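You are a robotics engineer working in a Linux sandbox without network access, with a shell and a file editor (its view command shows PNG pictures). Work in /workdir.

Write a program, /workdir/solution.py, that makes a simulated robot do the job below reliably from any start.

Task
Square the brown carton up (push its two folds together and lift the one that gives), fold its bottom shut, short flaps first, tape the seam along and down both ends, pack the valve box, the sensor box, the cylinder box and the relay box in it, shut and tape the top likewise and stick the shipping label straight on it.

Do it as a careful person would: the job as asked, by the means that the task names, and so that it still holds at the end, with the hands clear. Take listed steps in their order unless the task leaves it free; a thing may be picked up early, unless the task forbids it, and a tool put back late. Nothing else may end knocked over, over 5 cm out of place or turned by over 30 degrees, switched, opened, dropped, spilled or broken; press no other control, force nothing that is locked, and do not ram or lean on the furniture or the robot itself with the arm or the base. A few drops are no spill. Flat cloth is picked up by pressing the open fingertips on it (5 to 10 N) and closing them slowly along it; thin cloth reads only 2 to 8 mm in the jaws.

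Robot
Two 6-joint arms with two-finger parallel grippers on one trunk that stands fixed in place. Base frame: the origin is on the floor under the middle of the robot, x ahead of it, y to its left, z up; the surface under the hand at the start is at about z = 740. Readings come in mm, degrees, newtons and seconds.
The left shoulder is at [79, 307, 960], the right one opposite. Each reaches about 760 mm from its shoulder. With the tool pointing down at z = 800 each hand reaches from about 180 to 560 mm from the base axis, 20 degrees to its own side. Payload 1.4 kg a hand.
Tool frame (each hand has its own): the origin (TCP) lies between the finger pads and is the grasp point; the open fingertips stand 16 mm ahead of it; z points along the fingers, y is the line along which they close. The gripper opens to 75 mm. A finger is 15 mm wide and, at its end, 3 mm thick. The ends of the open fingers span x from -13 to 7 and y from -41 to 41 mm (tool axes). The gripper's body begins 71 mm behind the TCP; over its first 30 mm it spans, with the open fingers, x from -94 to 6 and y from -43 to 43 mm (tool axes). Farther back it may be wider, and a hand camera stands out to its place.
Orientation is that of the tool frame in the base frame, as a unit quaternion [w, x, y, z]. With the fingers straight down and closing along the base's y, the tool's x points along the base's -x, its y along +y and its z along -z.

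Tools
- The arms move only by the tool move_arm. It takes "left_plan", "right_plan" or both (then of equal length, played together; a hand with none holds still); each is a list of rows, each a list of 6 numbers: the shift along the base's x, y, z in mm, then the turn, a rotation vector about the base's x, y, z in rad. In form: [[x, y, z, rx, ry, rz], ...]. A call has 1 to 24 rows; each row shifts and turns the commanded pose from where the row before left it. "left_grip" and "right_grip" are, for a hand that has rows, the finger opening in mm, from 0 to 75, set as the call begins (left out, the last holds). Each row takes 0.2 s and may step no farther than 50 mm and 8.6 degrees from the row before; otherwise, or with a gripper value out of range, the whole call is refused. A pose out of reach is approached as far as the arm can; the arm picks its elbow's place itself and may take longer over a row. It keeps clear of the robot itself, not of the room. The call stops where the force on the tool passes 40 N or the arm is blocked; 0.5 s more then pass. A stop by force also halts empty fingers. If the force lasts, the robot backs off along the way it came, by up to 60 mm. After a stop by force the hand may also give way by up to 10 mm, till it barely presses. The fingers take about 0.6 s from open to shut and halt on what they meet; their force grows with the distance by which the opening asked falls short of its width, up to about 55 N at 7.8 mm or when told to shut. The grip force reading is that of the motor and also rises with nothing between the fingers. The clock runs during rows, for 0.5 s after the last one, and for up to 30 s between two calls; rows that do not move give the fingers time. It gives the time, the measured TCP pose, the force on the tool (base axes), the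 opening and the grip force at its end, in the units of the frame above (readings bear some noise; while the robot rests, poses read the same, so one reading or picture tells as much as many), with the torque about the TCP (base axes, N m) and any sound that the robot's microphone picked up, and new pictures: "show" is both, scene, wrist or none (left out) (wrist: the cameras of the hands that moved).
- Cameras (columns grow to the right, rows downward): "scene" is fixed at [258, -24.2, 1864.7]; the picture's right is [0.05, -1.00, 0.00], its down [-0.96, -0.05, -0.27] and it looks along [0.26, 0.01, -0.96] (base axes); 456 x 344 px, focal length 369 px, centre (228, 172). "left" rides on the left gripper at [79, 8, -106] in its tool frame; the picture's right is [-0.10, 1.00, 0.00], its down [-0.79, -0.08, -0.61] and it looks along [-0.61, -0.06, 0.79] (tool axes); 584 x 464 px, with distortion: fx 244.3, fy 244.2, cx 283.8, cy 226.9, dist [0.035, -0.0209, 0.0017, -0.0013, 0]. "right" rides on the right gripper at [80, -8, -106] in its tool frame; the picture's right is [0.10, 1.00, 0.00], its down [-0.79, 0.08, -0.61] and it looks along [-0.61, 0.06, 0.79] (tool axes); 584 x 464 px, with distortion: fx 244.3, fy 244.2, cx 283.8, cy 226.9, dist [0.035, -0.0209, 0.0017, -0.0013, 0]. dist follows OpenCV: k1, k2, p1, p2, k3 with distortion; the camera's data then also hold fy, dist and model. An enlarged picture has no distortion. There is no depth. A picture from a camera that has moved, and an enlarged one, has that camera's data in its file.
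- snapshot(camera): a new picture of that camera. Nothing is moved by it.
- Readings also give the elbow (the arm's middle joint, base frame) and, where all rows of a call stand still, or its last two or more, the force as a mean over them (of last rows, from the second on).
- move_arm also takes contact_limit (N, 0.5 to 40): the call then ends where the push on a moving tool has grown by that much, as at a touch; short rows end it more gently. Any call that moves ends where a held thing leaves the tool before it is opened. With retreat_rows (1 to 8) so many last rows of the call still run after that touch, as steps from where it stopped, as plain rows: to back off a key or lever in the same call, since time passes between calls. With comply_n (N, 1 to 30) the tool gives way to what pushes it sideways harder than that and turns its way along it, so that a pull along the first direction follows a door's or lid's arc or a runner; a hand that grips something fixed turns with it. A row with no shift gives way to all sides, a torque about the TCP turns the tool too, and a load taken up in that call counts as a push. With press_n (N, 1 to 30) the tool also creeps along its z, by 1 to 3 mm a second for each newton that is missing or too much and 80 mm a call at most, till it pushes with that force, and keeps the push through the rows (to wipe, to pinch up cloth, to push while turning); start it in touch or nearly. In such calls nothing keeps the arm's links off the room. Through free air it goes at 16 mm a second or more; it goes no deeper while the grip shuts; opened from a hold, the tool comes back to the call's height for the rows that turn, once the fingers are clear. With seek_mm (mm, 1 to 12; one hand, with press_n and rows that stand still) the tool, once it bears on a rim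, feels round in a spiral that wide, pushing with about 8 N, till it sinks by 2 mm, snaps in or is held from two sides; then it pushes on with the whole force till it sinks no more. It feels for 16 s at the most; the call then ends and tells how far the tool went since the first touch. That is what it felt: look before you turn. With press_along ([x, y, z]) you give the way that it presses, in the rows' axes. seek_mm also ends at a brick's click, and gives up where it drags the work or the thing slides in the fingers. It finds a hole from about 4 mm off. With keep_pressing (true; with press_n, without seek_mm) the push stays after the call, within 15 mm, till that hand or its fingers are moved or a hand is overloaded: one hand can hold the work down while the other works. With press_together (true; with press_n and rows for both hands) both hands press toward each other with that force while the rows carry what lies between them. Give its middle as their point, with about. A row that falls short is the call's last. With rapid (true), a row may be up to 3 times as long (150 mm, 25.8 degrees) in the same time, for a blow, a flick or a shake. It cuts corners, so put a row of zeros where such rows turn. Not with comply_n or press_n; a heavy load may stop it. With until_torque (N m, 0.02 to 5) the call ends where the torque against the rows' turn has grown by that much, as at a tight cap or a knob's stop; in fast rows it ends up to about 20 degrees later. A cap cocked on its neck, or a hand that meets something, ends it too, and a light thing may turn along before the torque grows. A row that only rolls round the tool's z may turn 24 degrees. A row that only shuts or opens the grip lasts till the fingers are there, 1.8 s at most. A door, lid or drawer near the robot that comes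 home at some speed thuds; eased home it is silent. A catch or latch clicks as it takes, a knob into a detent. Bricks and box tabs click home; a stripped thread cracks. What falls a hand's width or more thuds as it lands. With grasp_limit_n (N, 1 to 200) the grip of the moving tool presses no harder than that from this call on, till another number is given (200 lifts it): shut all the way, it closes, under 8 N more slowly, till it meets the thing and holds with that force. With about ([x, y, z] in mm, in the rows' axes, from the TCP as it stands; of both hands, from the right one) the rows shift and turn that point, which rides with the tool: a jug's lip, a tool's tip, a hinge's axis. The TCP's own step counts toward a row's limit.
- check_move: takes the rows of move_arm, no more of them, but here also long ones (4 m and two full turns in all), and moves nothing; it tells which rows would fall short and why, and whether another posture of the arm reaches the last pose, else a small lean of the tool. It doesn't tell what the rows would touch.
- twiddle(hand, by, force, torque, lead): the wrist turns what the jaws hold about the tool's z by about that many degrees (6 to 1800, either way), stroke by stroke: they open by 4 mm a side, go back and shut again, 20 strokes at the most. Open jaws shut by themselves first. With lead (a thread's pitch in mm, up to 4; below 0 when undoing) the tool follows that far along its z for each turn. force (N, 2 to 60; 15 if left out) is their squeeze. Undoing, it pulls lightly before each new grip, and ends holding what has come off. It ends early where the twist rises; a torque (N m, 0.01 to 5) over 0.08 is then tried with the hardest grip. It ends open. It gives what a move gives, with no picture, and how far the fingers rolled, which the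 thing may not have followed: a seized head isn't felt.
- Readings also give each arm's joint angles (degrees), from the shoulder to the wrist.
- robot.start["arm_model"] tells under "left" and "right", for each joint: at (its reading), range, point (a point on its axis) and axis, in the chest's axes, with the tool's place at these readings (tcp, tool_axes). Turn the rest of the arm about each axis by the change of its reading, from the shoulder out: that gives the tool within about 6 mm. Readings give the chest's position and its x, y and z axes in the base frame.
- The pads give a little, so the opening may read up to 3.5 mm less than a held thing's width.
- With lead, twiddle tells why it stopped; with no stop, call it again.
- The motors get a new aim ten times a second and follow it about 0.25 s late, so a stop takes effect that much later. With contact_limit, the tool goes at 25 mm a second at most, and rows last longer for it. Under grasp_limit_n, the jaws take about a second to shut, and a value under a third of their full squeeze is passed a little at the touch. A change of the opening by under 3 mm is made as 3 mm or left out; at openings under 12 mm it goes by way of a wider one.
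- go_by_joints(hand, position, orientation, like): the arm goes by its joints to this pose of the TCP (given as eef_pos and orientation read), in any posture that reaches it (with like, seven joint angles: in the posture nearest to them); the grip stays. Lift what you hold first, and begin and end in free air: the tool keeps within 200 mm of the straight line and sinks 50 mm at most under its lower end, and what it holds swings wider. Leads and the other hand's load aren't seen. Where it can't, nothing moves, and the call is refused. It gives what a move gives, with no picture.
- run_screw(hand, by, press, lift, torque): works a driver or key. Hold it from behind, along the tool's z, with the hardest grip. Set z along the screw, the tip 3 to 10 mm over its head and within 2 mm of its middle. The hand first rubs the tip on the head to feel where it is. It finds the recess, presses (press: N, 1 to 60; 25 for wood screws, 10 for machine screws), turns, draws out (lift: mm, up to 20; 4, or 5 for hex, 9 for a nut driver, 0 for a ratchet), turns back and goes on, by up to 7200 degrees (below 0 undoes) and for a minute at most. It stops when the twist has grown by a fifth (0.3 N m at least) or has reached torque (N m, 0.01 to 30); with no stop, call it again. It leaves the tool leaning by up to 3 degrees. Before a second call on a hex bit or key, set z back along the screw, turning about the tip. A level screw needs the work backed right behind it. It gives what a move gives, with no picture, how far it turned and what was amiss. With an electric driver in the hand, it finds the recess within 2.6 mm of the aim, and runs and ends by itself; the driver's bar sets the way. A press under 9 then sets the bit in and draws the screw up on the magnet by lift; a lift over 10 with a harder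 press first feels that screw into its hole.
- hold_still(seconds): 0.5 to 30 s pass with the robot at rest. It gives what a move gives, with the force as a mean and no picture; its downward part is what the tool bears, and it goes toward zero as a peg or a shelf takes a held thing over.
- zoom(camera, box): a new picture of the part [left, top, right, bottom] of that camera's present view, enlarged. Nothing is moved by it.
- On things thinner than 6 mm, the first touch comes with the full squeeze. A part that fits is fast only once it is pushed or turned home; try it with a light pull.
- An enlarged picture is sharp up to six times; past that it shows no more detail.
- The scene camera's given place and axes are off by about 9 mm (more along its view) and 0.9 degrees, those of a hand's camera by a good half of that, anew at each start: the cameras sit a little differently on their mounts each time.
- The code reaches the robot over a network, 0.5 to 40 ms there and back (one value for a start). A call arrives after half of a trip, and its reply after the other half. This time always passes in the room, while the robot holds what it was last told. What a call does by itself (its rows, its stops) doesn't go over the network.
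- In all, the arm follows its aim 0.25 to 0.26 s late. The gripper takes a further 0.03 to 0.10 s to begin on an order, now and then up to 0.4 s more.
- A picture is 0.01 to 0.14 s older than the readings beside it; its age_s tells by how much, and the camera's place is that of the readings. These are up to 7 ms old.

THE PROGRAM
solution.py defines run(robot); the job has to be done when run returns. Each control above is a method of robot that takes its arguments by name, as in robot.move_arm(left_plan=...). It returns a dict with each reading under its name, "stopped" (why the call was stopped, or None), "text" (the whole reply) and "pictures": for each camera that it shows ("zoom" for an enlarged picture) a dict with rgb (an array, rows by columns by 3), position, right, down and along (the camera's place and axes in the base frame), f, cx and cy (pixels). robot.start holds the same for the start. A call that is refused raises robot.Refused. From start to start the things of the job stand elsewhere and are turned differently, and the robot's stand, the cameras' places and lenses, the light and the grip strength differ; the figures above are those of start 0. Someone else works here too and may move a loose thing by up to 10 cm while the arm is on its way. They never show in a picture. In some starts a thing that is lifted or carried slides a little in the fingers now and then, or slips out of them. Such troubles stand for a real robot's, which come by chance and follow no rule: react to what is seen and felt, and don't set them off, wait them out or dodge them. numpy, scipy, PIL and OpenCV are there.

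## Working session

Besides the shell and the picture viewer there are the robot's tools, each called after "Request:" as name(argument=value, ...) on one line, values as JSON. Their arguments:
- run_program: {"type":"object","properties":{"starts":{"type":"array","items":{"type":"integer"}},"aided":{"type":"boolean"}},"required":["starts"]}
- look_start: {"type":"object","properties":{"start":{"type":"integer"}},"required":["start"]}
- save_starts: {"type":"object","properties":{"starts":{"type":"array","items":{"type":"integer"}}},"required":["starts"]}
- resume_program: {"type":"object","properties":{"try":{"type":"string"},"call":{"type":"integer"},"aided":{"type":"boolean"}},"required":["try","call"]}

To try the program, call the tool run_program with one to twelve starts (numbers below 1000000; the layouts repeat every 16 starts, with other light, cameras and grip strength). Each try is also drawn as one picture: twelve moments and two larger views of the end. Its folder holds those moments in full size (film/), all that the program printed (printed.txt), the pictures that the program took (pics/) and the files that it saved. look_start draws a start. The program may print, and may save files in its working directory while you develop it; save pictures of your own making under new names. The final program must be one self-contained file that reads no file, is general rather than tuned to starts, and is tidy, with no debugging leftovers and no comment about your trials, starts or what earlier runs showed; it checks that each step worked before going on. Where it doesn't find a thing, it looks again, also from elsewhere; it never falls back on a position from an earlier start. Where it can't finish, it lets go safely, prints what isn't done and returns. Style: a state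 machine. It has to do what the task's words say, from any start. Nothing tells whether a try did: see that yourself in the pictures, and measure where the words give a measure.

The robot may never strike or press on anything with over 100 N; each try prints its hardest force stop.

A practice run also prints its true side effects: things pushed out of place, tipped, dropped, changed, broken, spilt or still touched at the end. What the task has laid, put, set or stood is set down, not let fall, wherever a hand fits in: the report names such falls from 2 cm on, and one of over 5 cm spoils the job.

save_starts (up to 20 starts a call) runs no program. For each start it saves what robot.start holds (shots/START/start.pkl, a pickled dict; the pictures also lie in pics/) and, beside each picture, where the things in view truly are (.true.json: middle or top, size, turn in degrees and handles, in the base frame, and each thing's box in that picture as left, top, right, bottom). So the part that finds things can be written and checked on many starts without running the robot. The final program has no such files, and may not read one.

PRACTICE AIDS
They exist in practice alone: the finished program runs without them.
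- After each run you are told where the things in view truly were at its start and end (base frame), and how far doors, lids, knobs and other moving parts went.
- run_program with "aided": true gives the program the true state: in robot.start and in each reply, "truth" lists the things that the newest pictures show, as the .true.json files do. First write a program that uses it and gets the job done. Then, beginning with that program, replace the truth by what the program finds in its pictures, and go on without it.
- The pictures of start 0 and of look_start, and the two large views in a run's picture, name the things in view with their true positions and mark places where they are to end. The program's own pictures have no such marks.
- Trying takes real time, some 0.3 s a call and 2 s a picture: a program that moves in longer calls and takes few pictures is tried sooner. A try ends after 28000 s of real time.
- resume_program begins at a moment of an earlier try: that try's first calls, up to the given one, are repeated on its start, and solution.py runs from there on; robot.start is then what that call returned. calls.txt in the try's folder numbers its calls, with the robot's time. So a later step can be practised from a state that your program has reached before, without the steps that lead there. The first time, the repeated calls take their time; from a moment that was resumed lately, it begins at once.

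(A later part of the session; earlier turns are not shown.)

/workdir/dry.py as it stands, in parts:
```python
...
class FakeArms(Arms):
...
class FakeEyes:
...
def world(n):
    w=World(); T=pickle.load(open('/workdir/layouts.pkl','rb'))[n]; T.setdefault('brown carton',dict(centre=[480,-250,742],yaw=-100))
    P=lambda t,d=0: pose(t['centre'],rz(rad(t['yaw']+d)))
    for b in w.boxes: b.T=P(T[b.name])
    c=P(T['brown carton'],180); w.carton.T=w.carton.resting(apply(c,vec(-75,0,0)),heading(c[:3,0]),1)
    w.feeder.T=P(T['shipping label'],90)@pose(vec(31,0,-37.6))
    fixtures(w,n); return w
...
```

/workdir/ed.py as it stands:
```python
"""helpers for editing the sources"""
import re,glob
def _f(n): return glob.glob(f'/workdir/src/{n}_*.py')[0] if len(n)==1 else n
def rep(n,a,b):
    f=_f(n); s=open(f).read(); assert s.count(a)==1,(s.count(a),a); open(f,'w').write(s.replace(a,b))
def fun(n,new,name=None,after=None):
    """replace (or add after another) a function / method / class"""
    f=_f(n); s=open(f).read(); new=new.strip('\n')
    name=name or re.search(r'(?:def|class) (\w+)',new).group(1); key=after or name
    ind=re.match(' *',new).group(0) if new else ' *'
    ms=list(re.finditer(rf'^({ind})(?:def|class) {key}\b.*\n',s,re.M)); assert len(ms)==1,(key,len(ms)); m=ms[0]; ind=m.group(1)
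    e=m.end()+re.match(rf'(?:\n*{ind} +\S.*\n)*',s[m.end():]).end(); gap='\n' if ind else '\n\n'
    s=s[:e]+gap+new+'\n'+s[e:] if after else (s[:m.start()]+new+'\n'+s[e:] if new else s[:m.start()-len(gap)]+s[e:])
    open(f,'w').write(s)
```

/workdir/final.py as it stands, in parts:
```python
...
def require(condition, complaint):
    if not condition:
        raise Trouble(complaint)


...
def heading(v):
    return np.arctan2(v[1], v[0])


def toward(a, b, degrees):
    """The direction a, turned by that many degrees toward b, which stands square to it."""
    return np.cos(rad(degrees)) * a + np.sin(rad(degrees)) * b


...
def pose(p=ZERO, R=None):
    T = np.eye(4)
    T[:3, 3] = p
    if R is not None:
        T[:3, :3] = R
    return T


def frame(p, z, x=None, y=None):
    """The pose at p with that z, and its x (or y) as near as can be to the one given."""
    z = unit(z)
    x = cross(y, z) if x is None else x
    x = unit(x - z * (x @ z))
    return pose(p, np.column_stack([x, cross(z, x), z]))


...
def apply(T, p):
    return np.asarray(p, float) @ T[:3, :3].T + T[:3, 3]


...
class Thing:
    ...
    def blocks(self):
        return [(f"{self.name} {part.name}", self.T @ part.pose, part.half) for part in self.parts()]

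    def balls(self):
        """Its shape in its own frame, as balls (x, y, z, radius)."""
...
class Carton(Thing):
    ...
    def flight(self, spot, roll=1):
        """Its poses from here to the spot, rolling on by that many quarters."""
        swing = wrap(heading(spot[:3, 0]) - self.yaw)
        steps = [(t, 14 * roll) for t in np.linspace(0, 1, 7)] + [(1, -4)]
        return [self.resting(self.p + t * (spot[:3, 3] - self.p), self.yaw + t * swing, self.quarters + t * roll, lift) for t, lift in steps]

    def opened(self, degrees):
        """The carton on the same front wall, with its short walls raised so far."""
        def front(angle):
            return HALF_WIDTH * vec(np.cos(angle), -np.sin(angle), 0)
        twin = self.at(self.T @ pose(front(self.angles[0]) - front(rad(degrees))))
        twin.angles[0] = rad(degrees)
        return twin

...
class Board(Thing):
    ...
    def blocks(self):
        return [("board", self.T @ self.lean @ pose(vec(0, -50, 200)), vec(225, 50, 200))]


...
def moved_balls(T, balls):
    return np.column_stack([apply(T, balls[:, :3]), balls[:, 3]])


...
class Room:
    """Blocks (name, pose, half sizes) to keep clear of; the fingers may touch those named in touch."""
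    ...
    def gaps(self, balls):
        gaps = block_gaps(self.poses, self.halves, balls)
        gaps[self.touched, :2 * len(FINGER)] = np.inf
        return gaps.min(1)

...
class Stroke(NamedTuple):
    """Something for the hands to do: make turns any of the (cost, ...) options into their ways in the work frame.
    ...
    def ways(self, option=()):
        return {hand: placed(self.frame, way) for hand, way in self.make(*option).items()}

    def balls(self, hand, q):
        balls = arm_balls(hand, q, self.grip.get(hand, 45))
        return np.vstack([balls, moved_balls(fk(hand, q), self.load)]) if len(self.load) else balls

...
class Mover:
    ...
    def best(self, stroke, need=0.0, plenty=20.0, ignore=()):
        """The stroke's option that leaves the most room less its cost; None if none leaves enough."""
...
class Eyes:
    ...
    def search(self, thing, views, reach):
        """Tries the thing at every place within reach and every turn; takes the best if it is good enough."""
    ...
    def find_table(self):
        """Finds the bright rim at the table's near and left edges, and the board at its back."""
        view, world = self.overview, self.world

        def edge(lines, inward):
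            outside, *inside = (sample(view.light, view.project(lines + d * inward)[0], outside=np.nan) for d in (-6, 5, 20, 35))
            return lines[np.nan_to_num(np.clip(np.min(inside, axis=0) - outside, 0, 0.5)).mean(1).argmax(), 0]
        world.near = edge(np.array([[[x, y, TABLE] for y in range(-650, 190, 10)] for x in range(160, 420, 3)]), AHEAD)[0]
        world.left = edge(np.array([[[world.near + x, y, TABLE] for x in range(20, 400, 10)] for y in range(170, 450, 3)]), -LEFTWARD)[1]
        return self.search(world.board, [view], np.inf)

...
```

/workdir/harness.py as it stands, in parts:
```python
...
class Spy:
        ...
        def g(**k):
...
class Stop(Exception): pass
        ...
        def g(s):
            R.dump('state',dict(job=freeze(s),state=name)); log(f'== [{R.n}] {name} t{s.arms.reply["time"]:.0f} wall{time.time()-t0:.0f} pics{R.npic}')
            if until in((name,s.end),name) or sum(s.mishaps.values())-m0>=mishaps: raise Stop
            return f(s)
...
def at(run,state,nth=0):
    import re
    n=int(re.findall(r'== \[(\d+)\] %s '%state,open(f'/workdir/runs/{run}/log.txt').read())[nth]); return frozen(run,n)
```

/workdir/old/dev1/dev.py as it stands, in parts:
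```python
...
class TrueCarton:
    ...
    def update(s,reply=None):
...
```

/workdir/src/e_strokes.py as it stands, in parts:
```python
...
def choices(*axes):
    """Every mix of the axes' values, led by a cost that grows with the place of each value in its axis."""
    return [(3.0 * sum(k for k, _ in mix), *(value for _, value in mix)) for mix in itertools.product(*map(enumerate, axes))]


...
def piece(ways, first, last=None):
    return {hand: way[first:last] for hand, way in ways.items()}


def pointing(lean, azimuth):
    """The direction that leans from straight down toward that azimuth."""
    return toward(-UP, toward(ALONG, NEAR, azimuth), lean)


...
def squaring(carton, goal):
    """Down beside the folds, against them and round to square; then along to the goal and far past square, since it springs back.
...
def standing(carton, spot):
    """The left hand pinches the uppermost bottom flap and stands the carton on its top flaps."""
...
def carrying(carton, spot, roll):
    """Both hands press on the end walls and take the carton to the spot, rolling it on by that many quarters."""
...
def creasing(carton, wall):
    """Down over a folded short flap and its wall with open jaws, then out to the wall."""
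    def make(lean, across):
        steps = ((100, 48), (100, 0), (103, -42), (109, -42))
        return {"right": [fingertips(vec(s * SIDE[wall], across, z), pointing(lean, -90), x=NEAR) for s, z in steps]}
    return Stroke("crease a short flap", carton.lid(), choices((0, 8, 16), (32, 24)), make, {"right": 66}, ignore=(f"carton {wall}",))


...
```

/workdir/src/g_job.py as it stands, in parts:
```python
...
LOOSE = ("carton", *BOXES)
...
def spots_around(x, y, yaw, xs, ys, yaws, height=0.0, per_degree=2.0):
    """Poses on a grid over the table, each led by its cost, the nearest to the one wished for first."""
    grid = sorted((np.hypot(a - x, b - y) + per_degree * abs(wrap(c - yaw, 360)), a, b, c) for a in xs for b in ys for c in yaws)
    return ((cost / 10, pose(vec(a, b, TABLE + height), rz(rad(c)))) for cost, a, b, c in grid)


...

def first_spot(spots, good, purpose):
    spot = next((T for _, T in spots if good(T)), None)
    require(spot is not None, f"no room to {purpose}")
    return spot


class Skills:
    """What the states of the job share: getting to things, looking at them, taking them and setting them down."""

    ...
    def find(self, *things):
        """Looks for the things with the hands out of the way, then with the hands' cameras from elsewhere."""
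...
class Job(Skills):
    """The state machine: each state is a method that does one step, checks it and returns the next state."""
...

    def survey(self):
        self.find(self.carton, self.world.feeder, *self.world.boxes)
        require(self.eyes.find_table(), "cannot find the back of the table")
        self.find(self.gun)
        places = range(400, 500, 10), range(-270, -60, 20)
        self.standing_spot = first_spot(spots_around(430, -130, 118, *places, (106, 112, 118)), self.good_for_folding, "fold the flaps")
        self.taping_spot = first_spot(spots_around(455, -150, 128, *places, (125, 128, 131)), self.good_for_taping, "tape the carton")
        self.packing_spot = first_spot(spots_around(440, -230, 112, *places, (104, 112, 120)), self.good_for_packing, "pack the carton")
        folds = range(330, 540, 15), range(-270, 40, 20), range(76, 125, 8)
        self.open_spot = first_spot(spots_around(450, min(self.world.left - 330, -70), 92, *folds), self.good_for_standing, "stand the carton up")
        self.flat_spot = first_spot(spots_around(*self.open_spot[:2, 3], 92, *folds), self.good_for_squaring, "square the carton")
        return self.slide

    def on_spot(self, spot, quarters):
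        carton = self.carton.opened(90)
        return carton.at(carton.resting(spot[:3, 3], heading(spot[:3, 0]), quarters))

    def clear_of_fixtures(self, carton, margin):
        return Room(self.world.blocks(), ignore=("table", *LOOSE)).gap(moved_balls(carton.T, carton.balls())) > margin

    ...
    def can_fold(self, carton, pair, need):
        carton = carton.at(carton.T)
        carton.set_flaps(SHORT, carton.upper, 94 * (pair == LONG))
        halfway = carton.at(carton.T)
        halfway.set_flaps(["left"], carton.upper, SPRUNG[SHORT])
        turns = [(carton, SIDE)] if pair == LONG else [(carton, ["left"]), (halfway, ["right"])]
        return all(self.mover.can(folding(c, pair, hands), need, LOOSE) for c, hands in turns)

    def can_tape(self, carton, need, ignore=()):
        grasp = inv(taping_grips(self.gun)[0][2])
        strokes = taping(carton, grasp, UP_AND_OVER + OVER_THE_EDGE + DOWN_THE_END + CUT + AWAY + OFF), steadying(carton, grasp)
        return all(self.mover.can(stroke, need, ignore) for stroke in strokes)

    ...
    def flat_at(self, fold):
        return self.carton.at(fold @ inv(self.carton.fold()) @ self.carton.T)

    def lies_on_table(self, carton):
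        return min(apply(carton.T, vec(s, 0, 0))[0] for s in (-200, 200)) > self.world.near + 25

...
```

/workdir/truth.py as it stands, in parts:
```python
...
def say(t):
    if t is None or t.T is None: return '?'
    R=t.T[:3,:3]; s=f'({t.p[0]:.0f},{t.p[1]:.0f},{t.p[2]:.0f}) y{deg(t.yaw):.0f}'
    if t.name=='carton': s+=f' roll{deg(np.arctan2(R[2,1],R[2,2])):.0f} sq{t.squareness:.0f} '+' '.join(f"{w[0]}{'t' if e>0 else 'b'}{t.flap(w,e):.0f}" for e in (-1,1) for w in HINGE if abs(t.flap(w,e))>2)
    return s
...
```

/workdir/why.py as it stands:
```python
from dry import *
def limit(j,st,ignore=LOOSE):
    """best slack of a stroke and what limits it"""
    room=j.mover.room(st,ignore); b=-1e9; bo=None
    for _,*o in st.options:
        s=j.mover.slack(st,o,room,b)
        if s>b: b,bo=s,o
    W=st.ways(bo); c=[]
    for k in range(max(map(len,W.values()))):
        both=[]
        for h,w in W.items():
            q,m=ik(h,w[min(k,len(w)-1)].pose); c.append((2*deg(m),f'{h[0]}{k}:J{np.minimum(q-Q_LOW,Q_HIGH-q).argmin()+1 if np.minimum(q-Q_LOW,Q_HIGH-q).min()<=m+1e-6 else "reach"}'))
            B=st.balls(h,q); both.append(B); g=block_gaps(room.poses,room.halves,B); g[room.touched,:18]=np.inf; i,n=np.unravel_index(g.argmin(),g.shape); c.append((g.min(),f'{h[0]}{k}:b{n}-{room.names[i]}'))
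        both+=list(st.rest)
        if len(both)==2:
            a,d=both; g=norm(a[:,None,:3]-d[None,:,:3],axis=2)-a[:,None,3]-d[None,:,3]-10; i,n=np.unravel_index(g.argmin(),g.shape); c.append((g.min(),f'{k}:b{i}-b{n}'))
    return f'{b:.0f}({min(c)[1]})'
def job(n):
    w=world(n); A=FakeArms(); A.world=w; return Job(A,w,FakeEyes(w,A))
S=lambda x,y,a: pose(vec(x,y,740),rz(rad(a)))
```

```bash
cd /workdir && cp -r src src_084 && cat dry.py && cat > t.py <<'E'
from ed import *
fun('e','''
def viewing_end(carton, hand):
    """This hand hangs beside the end wall on its side, with its camera facing that wall."""
    def make(lean, near, turn, height):
        return {hand: [frame(vec(SIDE[hand] * (END + 80), near, height), pointing(lean, -90), x=toward(SIDE[hand] * ALONG, NEAR, turn))]}
    return Stroke("look at an end", carton.lid(), choices((20, 0, 35), (60, 20, 100), (38, 55, 20), (-15, 15)), make, {hand: 75})
''')
E
./py t.py; cat > t2.py <<'E'
from harness import *
from why import limit
for n in (0,5,7,8,10,11):
    for nth in (0,1):
        try: j=at(f'084_start{n}','check_tape',nth)
        except Exception as e: continue
        out=[]
        for h in SIDE:
            st=viewing_end(j.carton,h); b=j.mover.best(st,5); out.append((h,b,limit(j,st,())))
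            if b:
                T=st.ways(b)[h][0].pose@j.eyes.mount[h]; P=apply(j.carton.lid(),[[SIDE[h]*END,0,-8],[SIDE[h]*END,0,-35]]); L=apply(inv(T),P); out.append((L[:,:2]/L[:,2:]*244+(284,227)).round().tolist()); out.append(apply(inv(j.carton.lid()),T[:3,3]).round())
        print(n,nth,say(j.carton),out)
E
./py t2.py
```

```text
"""offline dry run of the job with perfect arms and eyes"""
import sys,time,pickle; sys.path.insert(0,'/workdir/src')
import g_job as J
from g_job import *
from facts import *
np.set_printoptions(precision=0,suppress=True,linewidth=200)
def soft(c,m):
    if not c and m.startswith(('no ','cannot','the carton stands')) and 'tape came' not in m: raise Trouble(m)
J.require=soft
class Robot:
    class Refused(Exception): pass
class FakeArms(Arms):
    def __init__(s):
        s.robot=Robot(); s.offset={h:np.zeros(6) for h in SIDE}; s.lead=dict(s.offset); s.trim=dict(s.offset); s.weight={h:(0,ZERO) for h in SIDE}
        s.goal={'left':Push(frame(vec(295,410,1000),-UP,x=-AHEAD)),'right':Push(frame(vec(322,-229,955),-UP,x=-AHEAD))}; s.sent={h:ik(h,s.aim(h))[0] for h in SIDE}; s.g={h:75 for h in SIDE}; s.t=0; s.n=0; s.heard='rip snap'
    def q(s,h): return ik(h,s.aim(h))[0]
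    def opening(s,h):
        t=s.world.held(h); return max(s.g[h],t.width if t else 0)
    def play(s,paths,grip=None,rapid=False,**o):
        for h,p in paths.items():
            for g in p: s.sent[h]=s.command(h,as_push(g))
        s.g.update(grip or {}); n=max(map(len,paths.values())); s.t+=.2*n+.55*(1+n//24)+(.8 if o else 0); s.n+=1
    def wait(s,t=.5): s.t+=t
    def grip(s,*a): return Arms.grip(s,*a) or 6
class FakeEyes:
    def __init__(s,w,A): s.w,s.A,s.n=w,A,0
    def look(s,things,hands=(),reach=0,**k):
        s.n+=1+len(hands)
        for t in s.w.things:
            if t.hand: t.T=s.A.now(t.hand)@t.grasp
        return []
    def __getattr__(s,n): return lambda *a,**k: True
def world(n):
    w=World(); T=pickle.load(open('/workdir/layouts.pkl','rb'))[n]; T.setdefault('brown carton',dict(centre=[480,-250,742],yaw=-100))
    P=lambda t,d=0: pose(t['centre'],rz(rad(t['yaw']+d)))
    for b in w.boxes: b.T=P(T[b.name])
    c=P(T['brown carton'],180); w.carton.T=w.carton.resting(apply(c,vec(-75,0,0)),heading(c[:3,0]),1)
    w.feeder.T=P(T['shipping label'],90)@pose(vec(31,0,-37.6))
    fixtures(w,n); return w
def go(n,verbose=False):
    w=world(n); A=FakeArms(); A.world=w; E=FakeEyes(w,A); j=Job(A,w,E); out=[]; t0=time.process_time()
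    def xy(T): return f'({T[0,3]:.0f},{T[1,3]:.0f},{deg(heading(T[:3,0])):.0f})'
    while j.state and len(out)<70:
        name=j.state.__name__; t=time.process_time(); s=A.t; j.visits[name,j.end,len(j.packed)]+=1
        try: j.state=j.state()
        except Trouble as e:
            out.append(f'!!{name}: {e}')
            if verbose: import traceback; traceback.print_exc()
            break
        out.append(name)
        if verbose: print(name,f'cpu {time.process_time()-t:.1f} sim {A.t-s:.1f}',[o for o in (j.chosen or []) if np.ndim(o)==0])
    c=Counter(out)
    print(n,*[k[0]+xy(getattr(j,k+'_spot')) for k in ('flat','open','standing','taping','packing') if getattr(j,k+'_spot') is not None],f"pack {c['pack']-5} gun {c['fetch_gun']-2}/{c['return_gun']-1} sim {A.t:.0f} calls {A.n} pics {E.n} cpu {time.process_time()-t0:.0f}",out[-1],flush=True)
    return j
if __name__=='__main__':
    ns=[int(a) for a in sys.argv[1:]] or range(16)
    if len(ns)==1: go(ns[0],True)
    else:
        import multiprocessing as mp
        def f(n): go(n)
        with mp.get_context('fork').Pool(2) as p: p.map(f,ns,1)
0 0 (444,-156,867) y130 roll-180 sq87 lb98 rb93 fb91 bb91 [('left', [20, 60, 38, -15], '31(l0:J4)'), [[299.0, 313.0], [288.0, 284.0]], array([258., 131.,  61.]), ('right', [20, 60, 38, -15], '51(r0:b3-carton front wall)'), [[274.0, 313.0], [284.0, 285.0]], array([-266.,  135.,   67.])]
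0 1 (448,-158,793) y126 roll0 sq88 lb98 rb93 fb91 bb91 lt94 rt93 ft91 bt90 [('left', [20, 60, 38, -15], '52(l0:Jreach)'), [[299.0, 313.0], [288.0, 283.0]], array([257., 131.,  62.]), ('right', [20, 60, 38, 15], '51(r0:b5-carton back wall)'), [[285.0, 282.0], [292.0, 259.0]], array([-266.,  134.,   98.])]
5 0 (456,-140,867) y130 roll180 sq87 lb90 rb91 fb91 bb91 [('left', [20, 60, 38, -15], '32(l0:J4)'), [[291.0, 315.0], [281.0, 286.0]], array([262., 129.,  65.]), ('right', [20, 60, 38, -15], '52(r0:b3-carton front wall)'), [[272.0, 311.0], [281.0, 283.0]], array([-265.,  137.,   69.])]
5 1 (458,-142,867) y132 roll-180 sq87 lb90 rb91 fb91 bb91 [('left', [20, 60, 38, -15], '31(l0:J4)'), [[290.0, 314.0], [281.0, 285.0]], array([263., 129.,  65.]), ('right', [20, 60, 38, -15], '52(r0:b3-carton front wall)'), [[272.0, 311.0], [282.0, 283.0]], array([-265.,  137.,   69.])]
7 0 (453,-155,868) y132 roll180 sq86 lb93 rb97 fb91 bb89 ft3 bt-3 [('left', [0, 60, 38, -15], '27(l0:J4)'), [[294.0, 336.0], [293.0, 305.0]], array([261., 104.,  87.]), ('right', [20, 60, 38, -15], '53(r0:b3-carton front wall)'), [[275.0, 311.0], [285.0, 284.0]], array([-268.,  135.,   70.])]
7 1 (494,-144,867) y151 roll180 sq87 lb93 rb97 fb91 bb89 bt-3 [('left', [0, 20, 38, -15], '21(l0:b14-carton left wall)'), [[247.0, 320.0], [251.0, 289.0]], array([261.,  64.,  87.]), ('right', [35, 100, 55, -15], '15(r0:Jreach)'), [[280.0, 289.0], [291.0, 266.0]], array([-257.,  208.,   39.])]
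8 0 (437,-153,867) y127 roll180 sq86 lb98 rb93 fb91 bb91 rt3 bt2 [('left', [20, 60, 38, -15], '31(l0:J4)'), [[296.0, 303.0], [287.0, 276.0]], array([260., 135.,  71.]), ('right', [20, 60, 38, -15], '53(r0:b3-carton front wall)'), [[278.0, 305.0], [287.0, 279.0]], array([-271.,  139.,   77.])]
8 1 (451,-152,867) y133 roll180 sq86 lb98 rb93 fb90 bb90 [('left', [0, 60, 38, -15], '28(l0:b17-carton front flap -1)'), [[294.0, 328.0], [293.0, 298.0]], array([259., 103.,  91.]), ('right', [20, 60, 38, -15], '52(r0:b3-carton front wall)'), [[279.0, 305.0], [287.0, 279.0]], array([-272.,  140.,   78.])]
10 0 (451,-153,866) y130 roll180 sq86 lb99 rb93 fb91 bb91 [('left', [20, 60, 38, -15], '32(l0:J4)'), [[299.0, 306.0], [289.0, 278.0]], array([258., 134.,  70.]), ('right', [20, 60, 38, -15], '52(r0:b3-carton front wall)'), [[275.0, 306.0], [284.0, 280.0]], array([-266.,  136.,   75.])]
10 1 (450,-153,866) y130 roll180 sq87 lb99 rb93 fb90 bb90 bt2 [('left', [20, 60, 38, -15], '32(l0:J4)'), [[298.0, 307.0], [289.0, 279.0]], array([258., 134.,  69.]), ('right', [20, 60, 38, -15], '52(r0:b3-carton front wall)'), [[275.0, 306.0], [284.0, 280.0]], array([-266.,  137.,   75.])]
11 0 (435,-152,867) y125 roll-180 sq87 lb99 rb95 fb91 bb88 rt-4 [('left', [20, 60, 38, 15], '34(l0:b8-carton front flap -1)'), [[284.0, 272.0], [276.0, 249.0]], array([258., 131., 103.]), ('right', [20, 60, 38, -15], '52(r0:b3-carton front wall)'), [[271.0, 310.0], [281.0, 282.0]], array([-262.,  135.,   68.])]
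11 1 (448,-152,793) y125 roll0 sq88 lb99 rb95 fb91 bb88 lt94 rt93 ft90 bt92 [('left', [20, 60, 38, -15], '53(l0:Jreach)'), [[295.0, 303.0], [285.0, 275.0]], array([258., 131.,  73.]), ('right', [20, 60, 38, 15], '51(r0:b5-carton back wall)'), [[282.0, 280.0], [290.0, 256.0]], array([-262.,  135.,   98.])]
```

```bash
cd /workdir && cat > t2.py <<'E'
from harness import *
import dry
def gap(j,c): return Room(j.world.blocks(), ignore=("table", *LOOSE)).gap(moved_balls(c.T, c.balls()))
def show(n,j):
    xy=lambda T: f'({T[0,3]:.0f},{T[1,3]:.0f},{deg(heading(T[:3,0])):.0f})'
    c=j.flat_at(j.open_spot).opened(90); a=[round(gap(j,c.at(T))) for T in c.flight(j.standing_spot)]
    c=j.on_spot(j.taping_spot,2); b=[round(gap(j,c.at(T))) for T in c.flight(j.standing_spot)]
    c=j.on_spot(j.standing_spot,3); d=[round(gap(j,c.at(T))) for T in c.flight(j.packing_spot)]
    print(n,*[k[0]+xy(getattr(j,k+'_spot')) for k in ('flat','open','standing','taping','packing')],'F',xy(j.world.feeder.T),'near',j.world.near,a,min(b),min(d))
show('r4',at('084_start4','slide'))
for n in range(16):
    w=dry.world(n); A=dry.FakeArms(); A.world=w; j=Job(A,w,dry.FakeEyes(w,A)); BASE.update(NOMINAL_BASE); j.survey(); show(n,j)
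E
./py t2.py
```

```text
r4 f(360,-110,92) o(360,-110,100) s(410,-150,118) t(430,-190,128) p(430,-230,112) F (563,-49,-14) near 328.0 [10, 6, 15, 23, 13, -5, 8, 9] -16 -22
0 f(450,-70,92) o(450,-70,92) s(430,-130,118) t(450,-150,128) p(440,-230,112) F (696,-40,0) near 340 [38, 58, 74, 64, 58, 74, 99, 99] 43 58
1 f(450,-70,92) o(450,-70,92) s(430,-130,118) t(450,-150,128) p(440,-230,112) F (696,10,0) near 335 [53, 63, 75, 73, 74, 94, 122, 122] 67 79
2 f(450,-70,92) o(450,-70,92) s(430,-130,118) t(450,-150,128) p(440,-230,112) F (696,10,0) near 330 [53, 63, 75, 73, 74, 94, 122, 122] 67 79
3 f(450,-30,76) o(450,-70,92) s(430,-130,118) t(430,-150,128) p(440,-230,112) F (597,116,-3) near 180 [17, 39, 27, 23, 26, 35, 49, 44] 8 7
4 f(375,-170,92) o(375,-170,92) s(420,-170,118) t(430,-170,128) p(430,-230,112) F (565,-43,-12) near 335 [61, 40, 31, 29, 10, -2, 13, 15] -12 -12
5 f(435,-50,84) o(450,-70,92) s(430,-130,118) t(450,-150,128) p(440,-230,112) F (596,110,0) near 245 [101, 86, 76, 68, 58, 65, 93, 92] 42 54
6 f(375,-110,92) o(375,-110,92) s(410,-150,118) t(430,-190,128) p(440,-230,112) F (596,-90,0) near 240 [13, 24, 36, 43, 13, 2, 14, 15] -11 -11
7 f(450,-130,92) o(450,-130,92) s(460,-130,118) t(460,-150,128) p(460,-230,112) F (770,-50,15) near 375 [124, 129, 126, 118, 113, 120, 133, 133] 78 97
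8 f(450,-70,92) o(450,-70,92) s(430,-130,118) t(450,-150,128) p(440,-230,112) F (696,10,0) near 345 [53, 63, 75, 73, 74, 94, 122, 122] 67 79
9 f(435,-70,92) o(435,-70,92) s(430,-130,118) t(450,-150,128) p(440,-230,112) F (654,4,-12) near 235 [34, 40, 47, 51, 42, 58, 86, 87] 33 42
10 f(450,-70,92) o(450,-70,92) s(450,-130,118) t(450,-150,128) p(450,-230,112) F (741,-28,-20) near 360 [84, 94, 101, 93, 94, 111, 135, 135] 81 96
11 f(390,-90,84) o(405,-130,100) s(430,-130,118) t(430,-150,128) p(440,-230,112) F (478,95,-25) near 190 [35, 53, 41, 34, 33, 27, 32, 31] -7 -6
12 f(375,-190,92) o(375,-190,92) s(410,-170,118) t(430,-190,128) p(440,-230,120) F (524,3,31) near 300 [92, 73, 50, 30, 9, -4, 8, 10] -11 -9
13 f(450,-70,92) o(450,-70,92) s(430,-130,118) t(450,-150,128) p(440,-230,112) F (713,14,1) near 345 [69, 79, 90, 86, 90, 110, 138, 139] 83 96
14 f(435,-70,92) o(435,-70,92) s(430,-130,118) t(450,-150,128) p(440,-230,112) F (646,10,0) near 290 [32, 30, 41, 48, 35, 51, 78, 78] 24 34
15 f(450,-70,92) o(450,-70,92) s(430,-130,118) t(450,-150,128) p(440,-230,112) F (636,68,3) near 275 [60, 57, 62, 57, 49, 63, 96, 96] 44 60
```

```bash
cd /workdir && cat > t2.py <<'E'
from harness import *
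import dry
def gap(j,c):
    R=Room(j.world.blocks(), ignore=("table", *LOOSE)); g=R.gaps(moved_balls(c.T, c.balls())); return f'{g.min():.0f}{R.names[g.argmin()][0]}'
def show(n,j):
    xy=lambda T: f'({T[0,3]:.0f},{T[1,3]:.0f},{deg(heading(T[:3,0])):.0f})'
    c=j.flat_at(j.open_spot).opened(90); a=[gap(j,c.at(T)) for T in c.flight(j.standing_spot)]
    c=j.on_spot(j.taping_spot,2); b=[gap(j,c.at(T)) for T in c.flight(j.standing_spot)]
    c=j.on_spot(j.standing_spot,3); d=[gap(j,c.at(T)) for T in c.flight(j.packing_spot)]
    print(n,*[k[0]+xy(getattr(j,k+'_spot')) for k in ('open','standing','taping','packing')],'F',xy(j.world.feeder.T),'B',xy(j.world.board.T),'near',j.world.near,'\n  ',*a,'|',*b,'|',*d)
show('r4',at('084_start4','slide'))
for n in (3,4,6,11,12,14):
    w=dry.world(n); A=dry.FakeArms(); A.world=w; j=Job(A,w,dry.FakeEyes(w,A)); BASE.update(NOMINAL_BASE); j.survey(); show(n,j)
E
./py t2.py; cat facts.py | head -30; ./py - <<'E'
import cv2,numpy as np,glob
ims=[cv2.resize(cv2.imread(glob.glob(f'/workdir/shots/{n}/pics/*scene.png')[0])[60:330,70:430],None,fx=1.6,fy=1.6,interpolation=cv2.INTER_CUBIC) for n in (4,6,11,12)]
cv2.imwrite('v/a.png',np.vstack([np.hstack(ims[:2]),np.hstack(ims[2:])]))
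E
```

```text
r4 o(360,-110,100) s(410,-150,118) t(430,-190,128) p(430,-230,112) F (563,-49,-14) B (680,-311,88) near 328.0 
   10f 6f 15f 23f 13f -5f 8f 9f | 22f 38f 47f 44f 23f -11f -16f -11f | -16f 1f 0f -10f -22f 1f 23f 23f
3 o(450,-70,92) s(430,-130,118) t(430,-150,128) p(440,-230,112) F (597,116,-3) B (600,-290,90) near 180 
   17b 39b 27b 23b 26b 35b 49b 44b | 42b 68b 58b 39b 24b 15b 13b 8b | 13b 25b 17b 9b 7b 16b 40b 39b
4 o(375,-170,92) s(420,-170,118) t(430,-170,128) p(430,-230,112) F (565,-43,-12) B (675,-300,90) near 335 
   61f 40f 31f 29f 10f -2f 13f 15f | 15f 34f 46f 44f 23f -11f -12f -11f | -12f 3f -5f -9f -12f 2f 28f 28f
6 o(375,-110,92) s(410,-150,118) t(430,-190,128) p(440,-230,112) F (596,-90,0) B (720,-400,90) near 240 
   13f 24f 36f 43f 13f 2f 14f 15f | 17f 34f 45f 44f 24f -11f -5f -4f | -5f 15f 28f -9f -11f 9f 19f 18f
11 o(405,-130,100) s(430,-130,118) t(430,-150,128) p(440,-230,112) F (478,95,-25) B (600,-200,90) near 190 
   35b 53b 41b 34b 33b 27f 32f 31f | 42b 66f 58b 39b 24b -7f -6f -6f | -6f 11f 17b 9b 7b 16b 40b 39b
12 o(375,-190,92) s(410,-170,118) t(430,-190,128) p(440,-230,120) F (524,3,31) B (715,-50,90) near 300 
   92c 73f 50f 30f 9f -4f 8f 10f | 16f 33f 43f 42f 22f -11f -9f -3f | -9f -3f -5f -9f -3f 15f 28f 28f
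14 o(435,-70,92) s(430,-130,118) t(450,-150,128) p(440,-230,112) F (646,10,0) B (765,-300,90) near 290 
   32f 30f 41f 48f 35f 51f 78f 78f | 78f 93f 99f 88f 55f 24f 53f 53f | 53f 70f 45f 34f 60f 89f 112f 112f
from c_things import *
EDGES=[(340,265),(335,310),(330,320),(180,385),(335,210),(245,405),(240,220),(375,200),(345,330),(235,335),(360,260),(190,375),(300,290),(345,385),(290,305),(275,365)]
FOOT=[830,820,810,600,675,720,720,800,815,695,800,600,715,825,765,655]
FOOTY=[-330,-320,-310,-290,-300,-220,-400,-400,-300,-370,-400,-200,-50,-230,-300,-210]
GUN={0:(569,-696),4:(569,-696),1:(569,-596),2:(569,-596),8:(569,-596),3:(419,-496),5:(469,-496),6:(469,-696),7:(619,-696),9:(469,-596),10:(569,-646),11:(419,-546),12:(519,-646),13:(569,-546),14:(519,-596),15:(519,-596)}
def fixtures(w,n):
    w.near,w.left=EDGES[n]; w.board.T=pose(vec(FOOT[n],FOOTY[n],TABLE),rz(np.pi/2)); w.gun.T=pose(vec(*GUN[n],769),rz(rad(10)))
```

View /workdir/v/a.png

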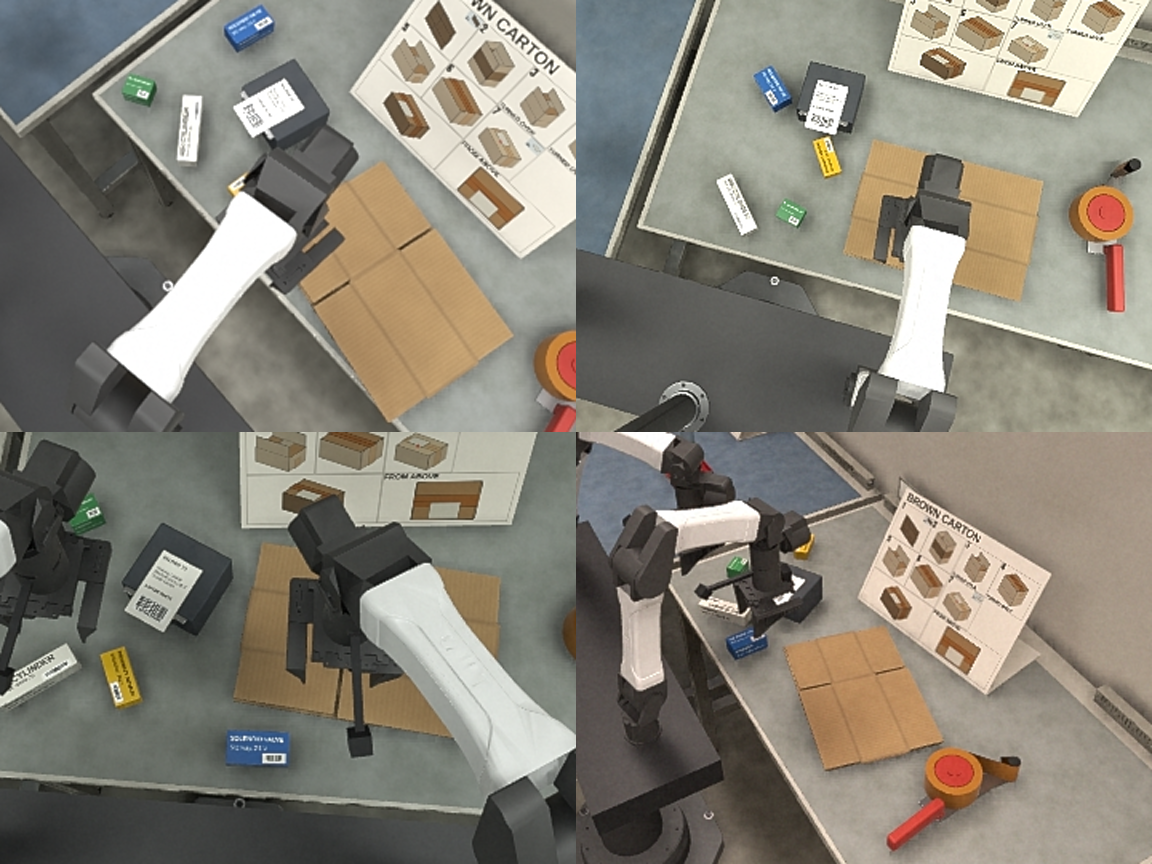

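```bash
cd /workdir && cat > t.py <<'E'
from ed import *
fun('g','''
def first_spot(spots, good, purpose):
    """The good spot of least cost; to ease off from the room (mm) that is wished for costs as well."""
    graded = sorted(((cost + 2 * ease, T, ease) for cost, T in spots for ease in (0, 4, 8)), key=lambda spot: spot[0])
    spot = next((T for _, T, ease in graded if good(T, ease)), None)
    require(spot is not None, f"no room to {purpose}")
    return spot
''')
fun('g','''
    def survey(self):
        self.find(self.carton, self.world.feeder, *self.world.boxes)
        require(self.eyes.find_table(), "cannot find the back of the table")
        self.find(self.gun)
        places = range(400, 500, 10), range(-270, -60, 20)
        self.standing_spot = first_spot(spots_around(430, -130, 118, *places, (106, 112, 118)), self.good_for_standing, "fold the flaps")
        self.taping_spot = first_spot(spots_around(455, -150, 128, *places, (125, 128, 131)), self.good_for_taping, "tape the carton")
        self.packing_spot = first_spot(spots_around(440, -230, 112, *places, (104, 112, 120)), self.good_for_packing, "pack the carton")
        folds = range(330, 540, 15), range(-270, 40, 20), range(76, 125, 8)
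        self.open_spot = first_spot(spots_around(450, min(self.world.left - 330, -70), 92, *folds), self.good_for_opening, "stand the carton up")
        self.flat_spot = first_spot(spots_around(*self.open_spot[:2, 3], 92, *folds), self.good_for_squaring, "square the carton")
        return self.slide
''')
fun('g','''
    def fits(self, carton, ease):
        return carton.p[0] > self.world.near + 80 and self.clear_of_fixtures(carton, 10 - ease)
''')
fun('g','''
    def good_for_taping(self, spot, ease):
        cartons = [self.on_spot(spot @ pose(R=rz(rad(turn))), quarters) for turn in (-3, 4) for quarters in (0, 2)]
        return (all(self.fits(c, ease) and self.can_tape(c, 7 - ease, LOOSE) and self.can_fold(c, LONG, 6 - ease) for c in cartons)
                and self.mover.can(carrying(cartons[-1], self.standing_spot, 1), 0, LOOSE))
''')
fun('g','''
    def good_for_folding(self, carton, ease):
        return (self.fits(carton, ease) and self.can_fold(carton, SHORT, 8 - ease)
                and all(self.mover.can(creasing(carton, wall), 10 - ease, LOOSE) for wall in SHORT))
''')
fun('g','''
    def good_for_packing(self, spot, ease):
        return (self.good_for_folding(self.on_spot(spot, 0), ease)
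                and self.mover.can(carrying(self.on_spot(self.standing_spot, 3), spot, 1), 10 - ease, LOOSE))
''')
fun('g','''
    def good_for_opening(self, fold, ease):
        flat = self.flat_at(fold)
        stroke, square = squaring(flat, fold), flat.opened(90)
        return (self.lies_on_table(flat) and all(self.clear_of_fixtures(flat.opened(degrees), 4 - ease) for degrees in (100, OVERBENT))
                and all(self.clear_of_fixtures(square.at(T), 16 - 2 * ease) for T in square.flight(self.standing_spot))
                and self.mover.can(stroke._replace(make=lambda *option: piece(stroke.make(*option), AT_GOAL)), 10 - ease, LOOSE)
                and self.mover.can(standing(square, self.standing_spot), 2, LOOSE))
''',name='good_for_standing')
fun('g','''
    def good_for_standing(self, spot, ease):
        return self.clear_of_fixtures(self.on_spot(spot, 1.8), 18 - 2 * ease) and self.good_for_folding(self.on_spot(spot, 2), ease)
''',after='good_for_folding')
rep('f','''        return self.search(world.board, [view], np.inf)''','''        world.board.T = None
        return self.search(world.board, [view], np.inf)''')
E
./py t.py; sed -i "s/s.offset={h:np.zeros(6) for h in SIDE}; s.lead/s.offset={h:np.zeros(6) for h in SIDE}; s.lead/" dry.py; time ./py dry.py
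```

```text
multiprocessing.pool.RemoteTraceback: 
"""
Traceback (most recent call last):
  File "/workdir/dry.py", line 60, in f
    def f(n): go(n)
              ~~^^^
  File "/workdir/dry.py", line 45, in go
    try: j.state=j.state()
                 ~~~~~~~^^
  File "/workdir/src/g_job.py", line 244, in survey
    self.flat_spot = first_spot(spots_around(*self.open_spot[:2, 3], 92, *folds), self.good_for_squaring, "square the carton")
                     ~~~~~~~~~~^^^^^^^^^^^^^^^^^^^^^^^^^^^^^^^^^^^^^^^^^^^^^^^^^^^^^^^^^^^^^^^^^^^^^^^^^^^^^^^^^^^^^^^^^^^^^^^
  File "/workdir/src/g_job.py", line 25, in first_spot
    spot = next((T for _, T, ease in graded if good(T, ease)), None)
  File "/workdir/src/g_job.py", line 25, in <genexpr>
    spot = next((T for _, T, ease in graded if good(T, ease)), None)
                                               ~~~~^^^^^^^^^
TypeError: Job.good_for_squaring() takes 2 positional arguments but 3 were given
"""

The above exception was the direct cause of the following exception:

Traceback (most recent call last):
  File "/workdir/dry.py", line 61, in <module>
    with mp.get_context('fork').Pool(2) as p: p.map(f,ns,1)
                                              ~~~~~^^^^^^^^
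TypeError: Job.good_for_squaring() takes 2 positional arguments but 3 were given

real	0m11.498s
user	0m21.575s
sys	0m0.440s
```

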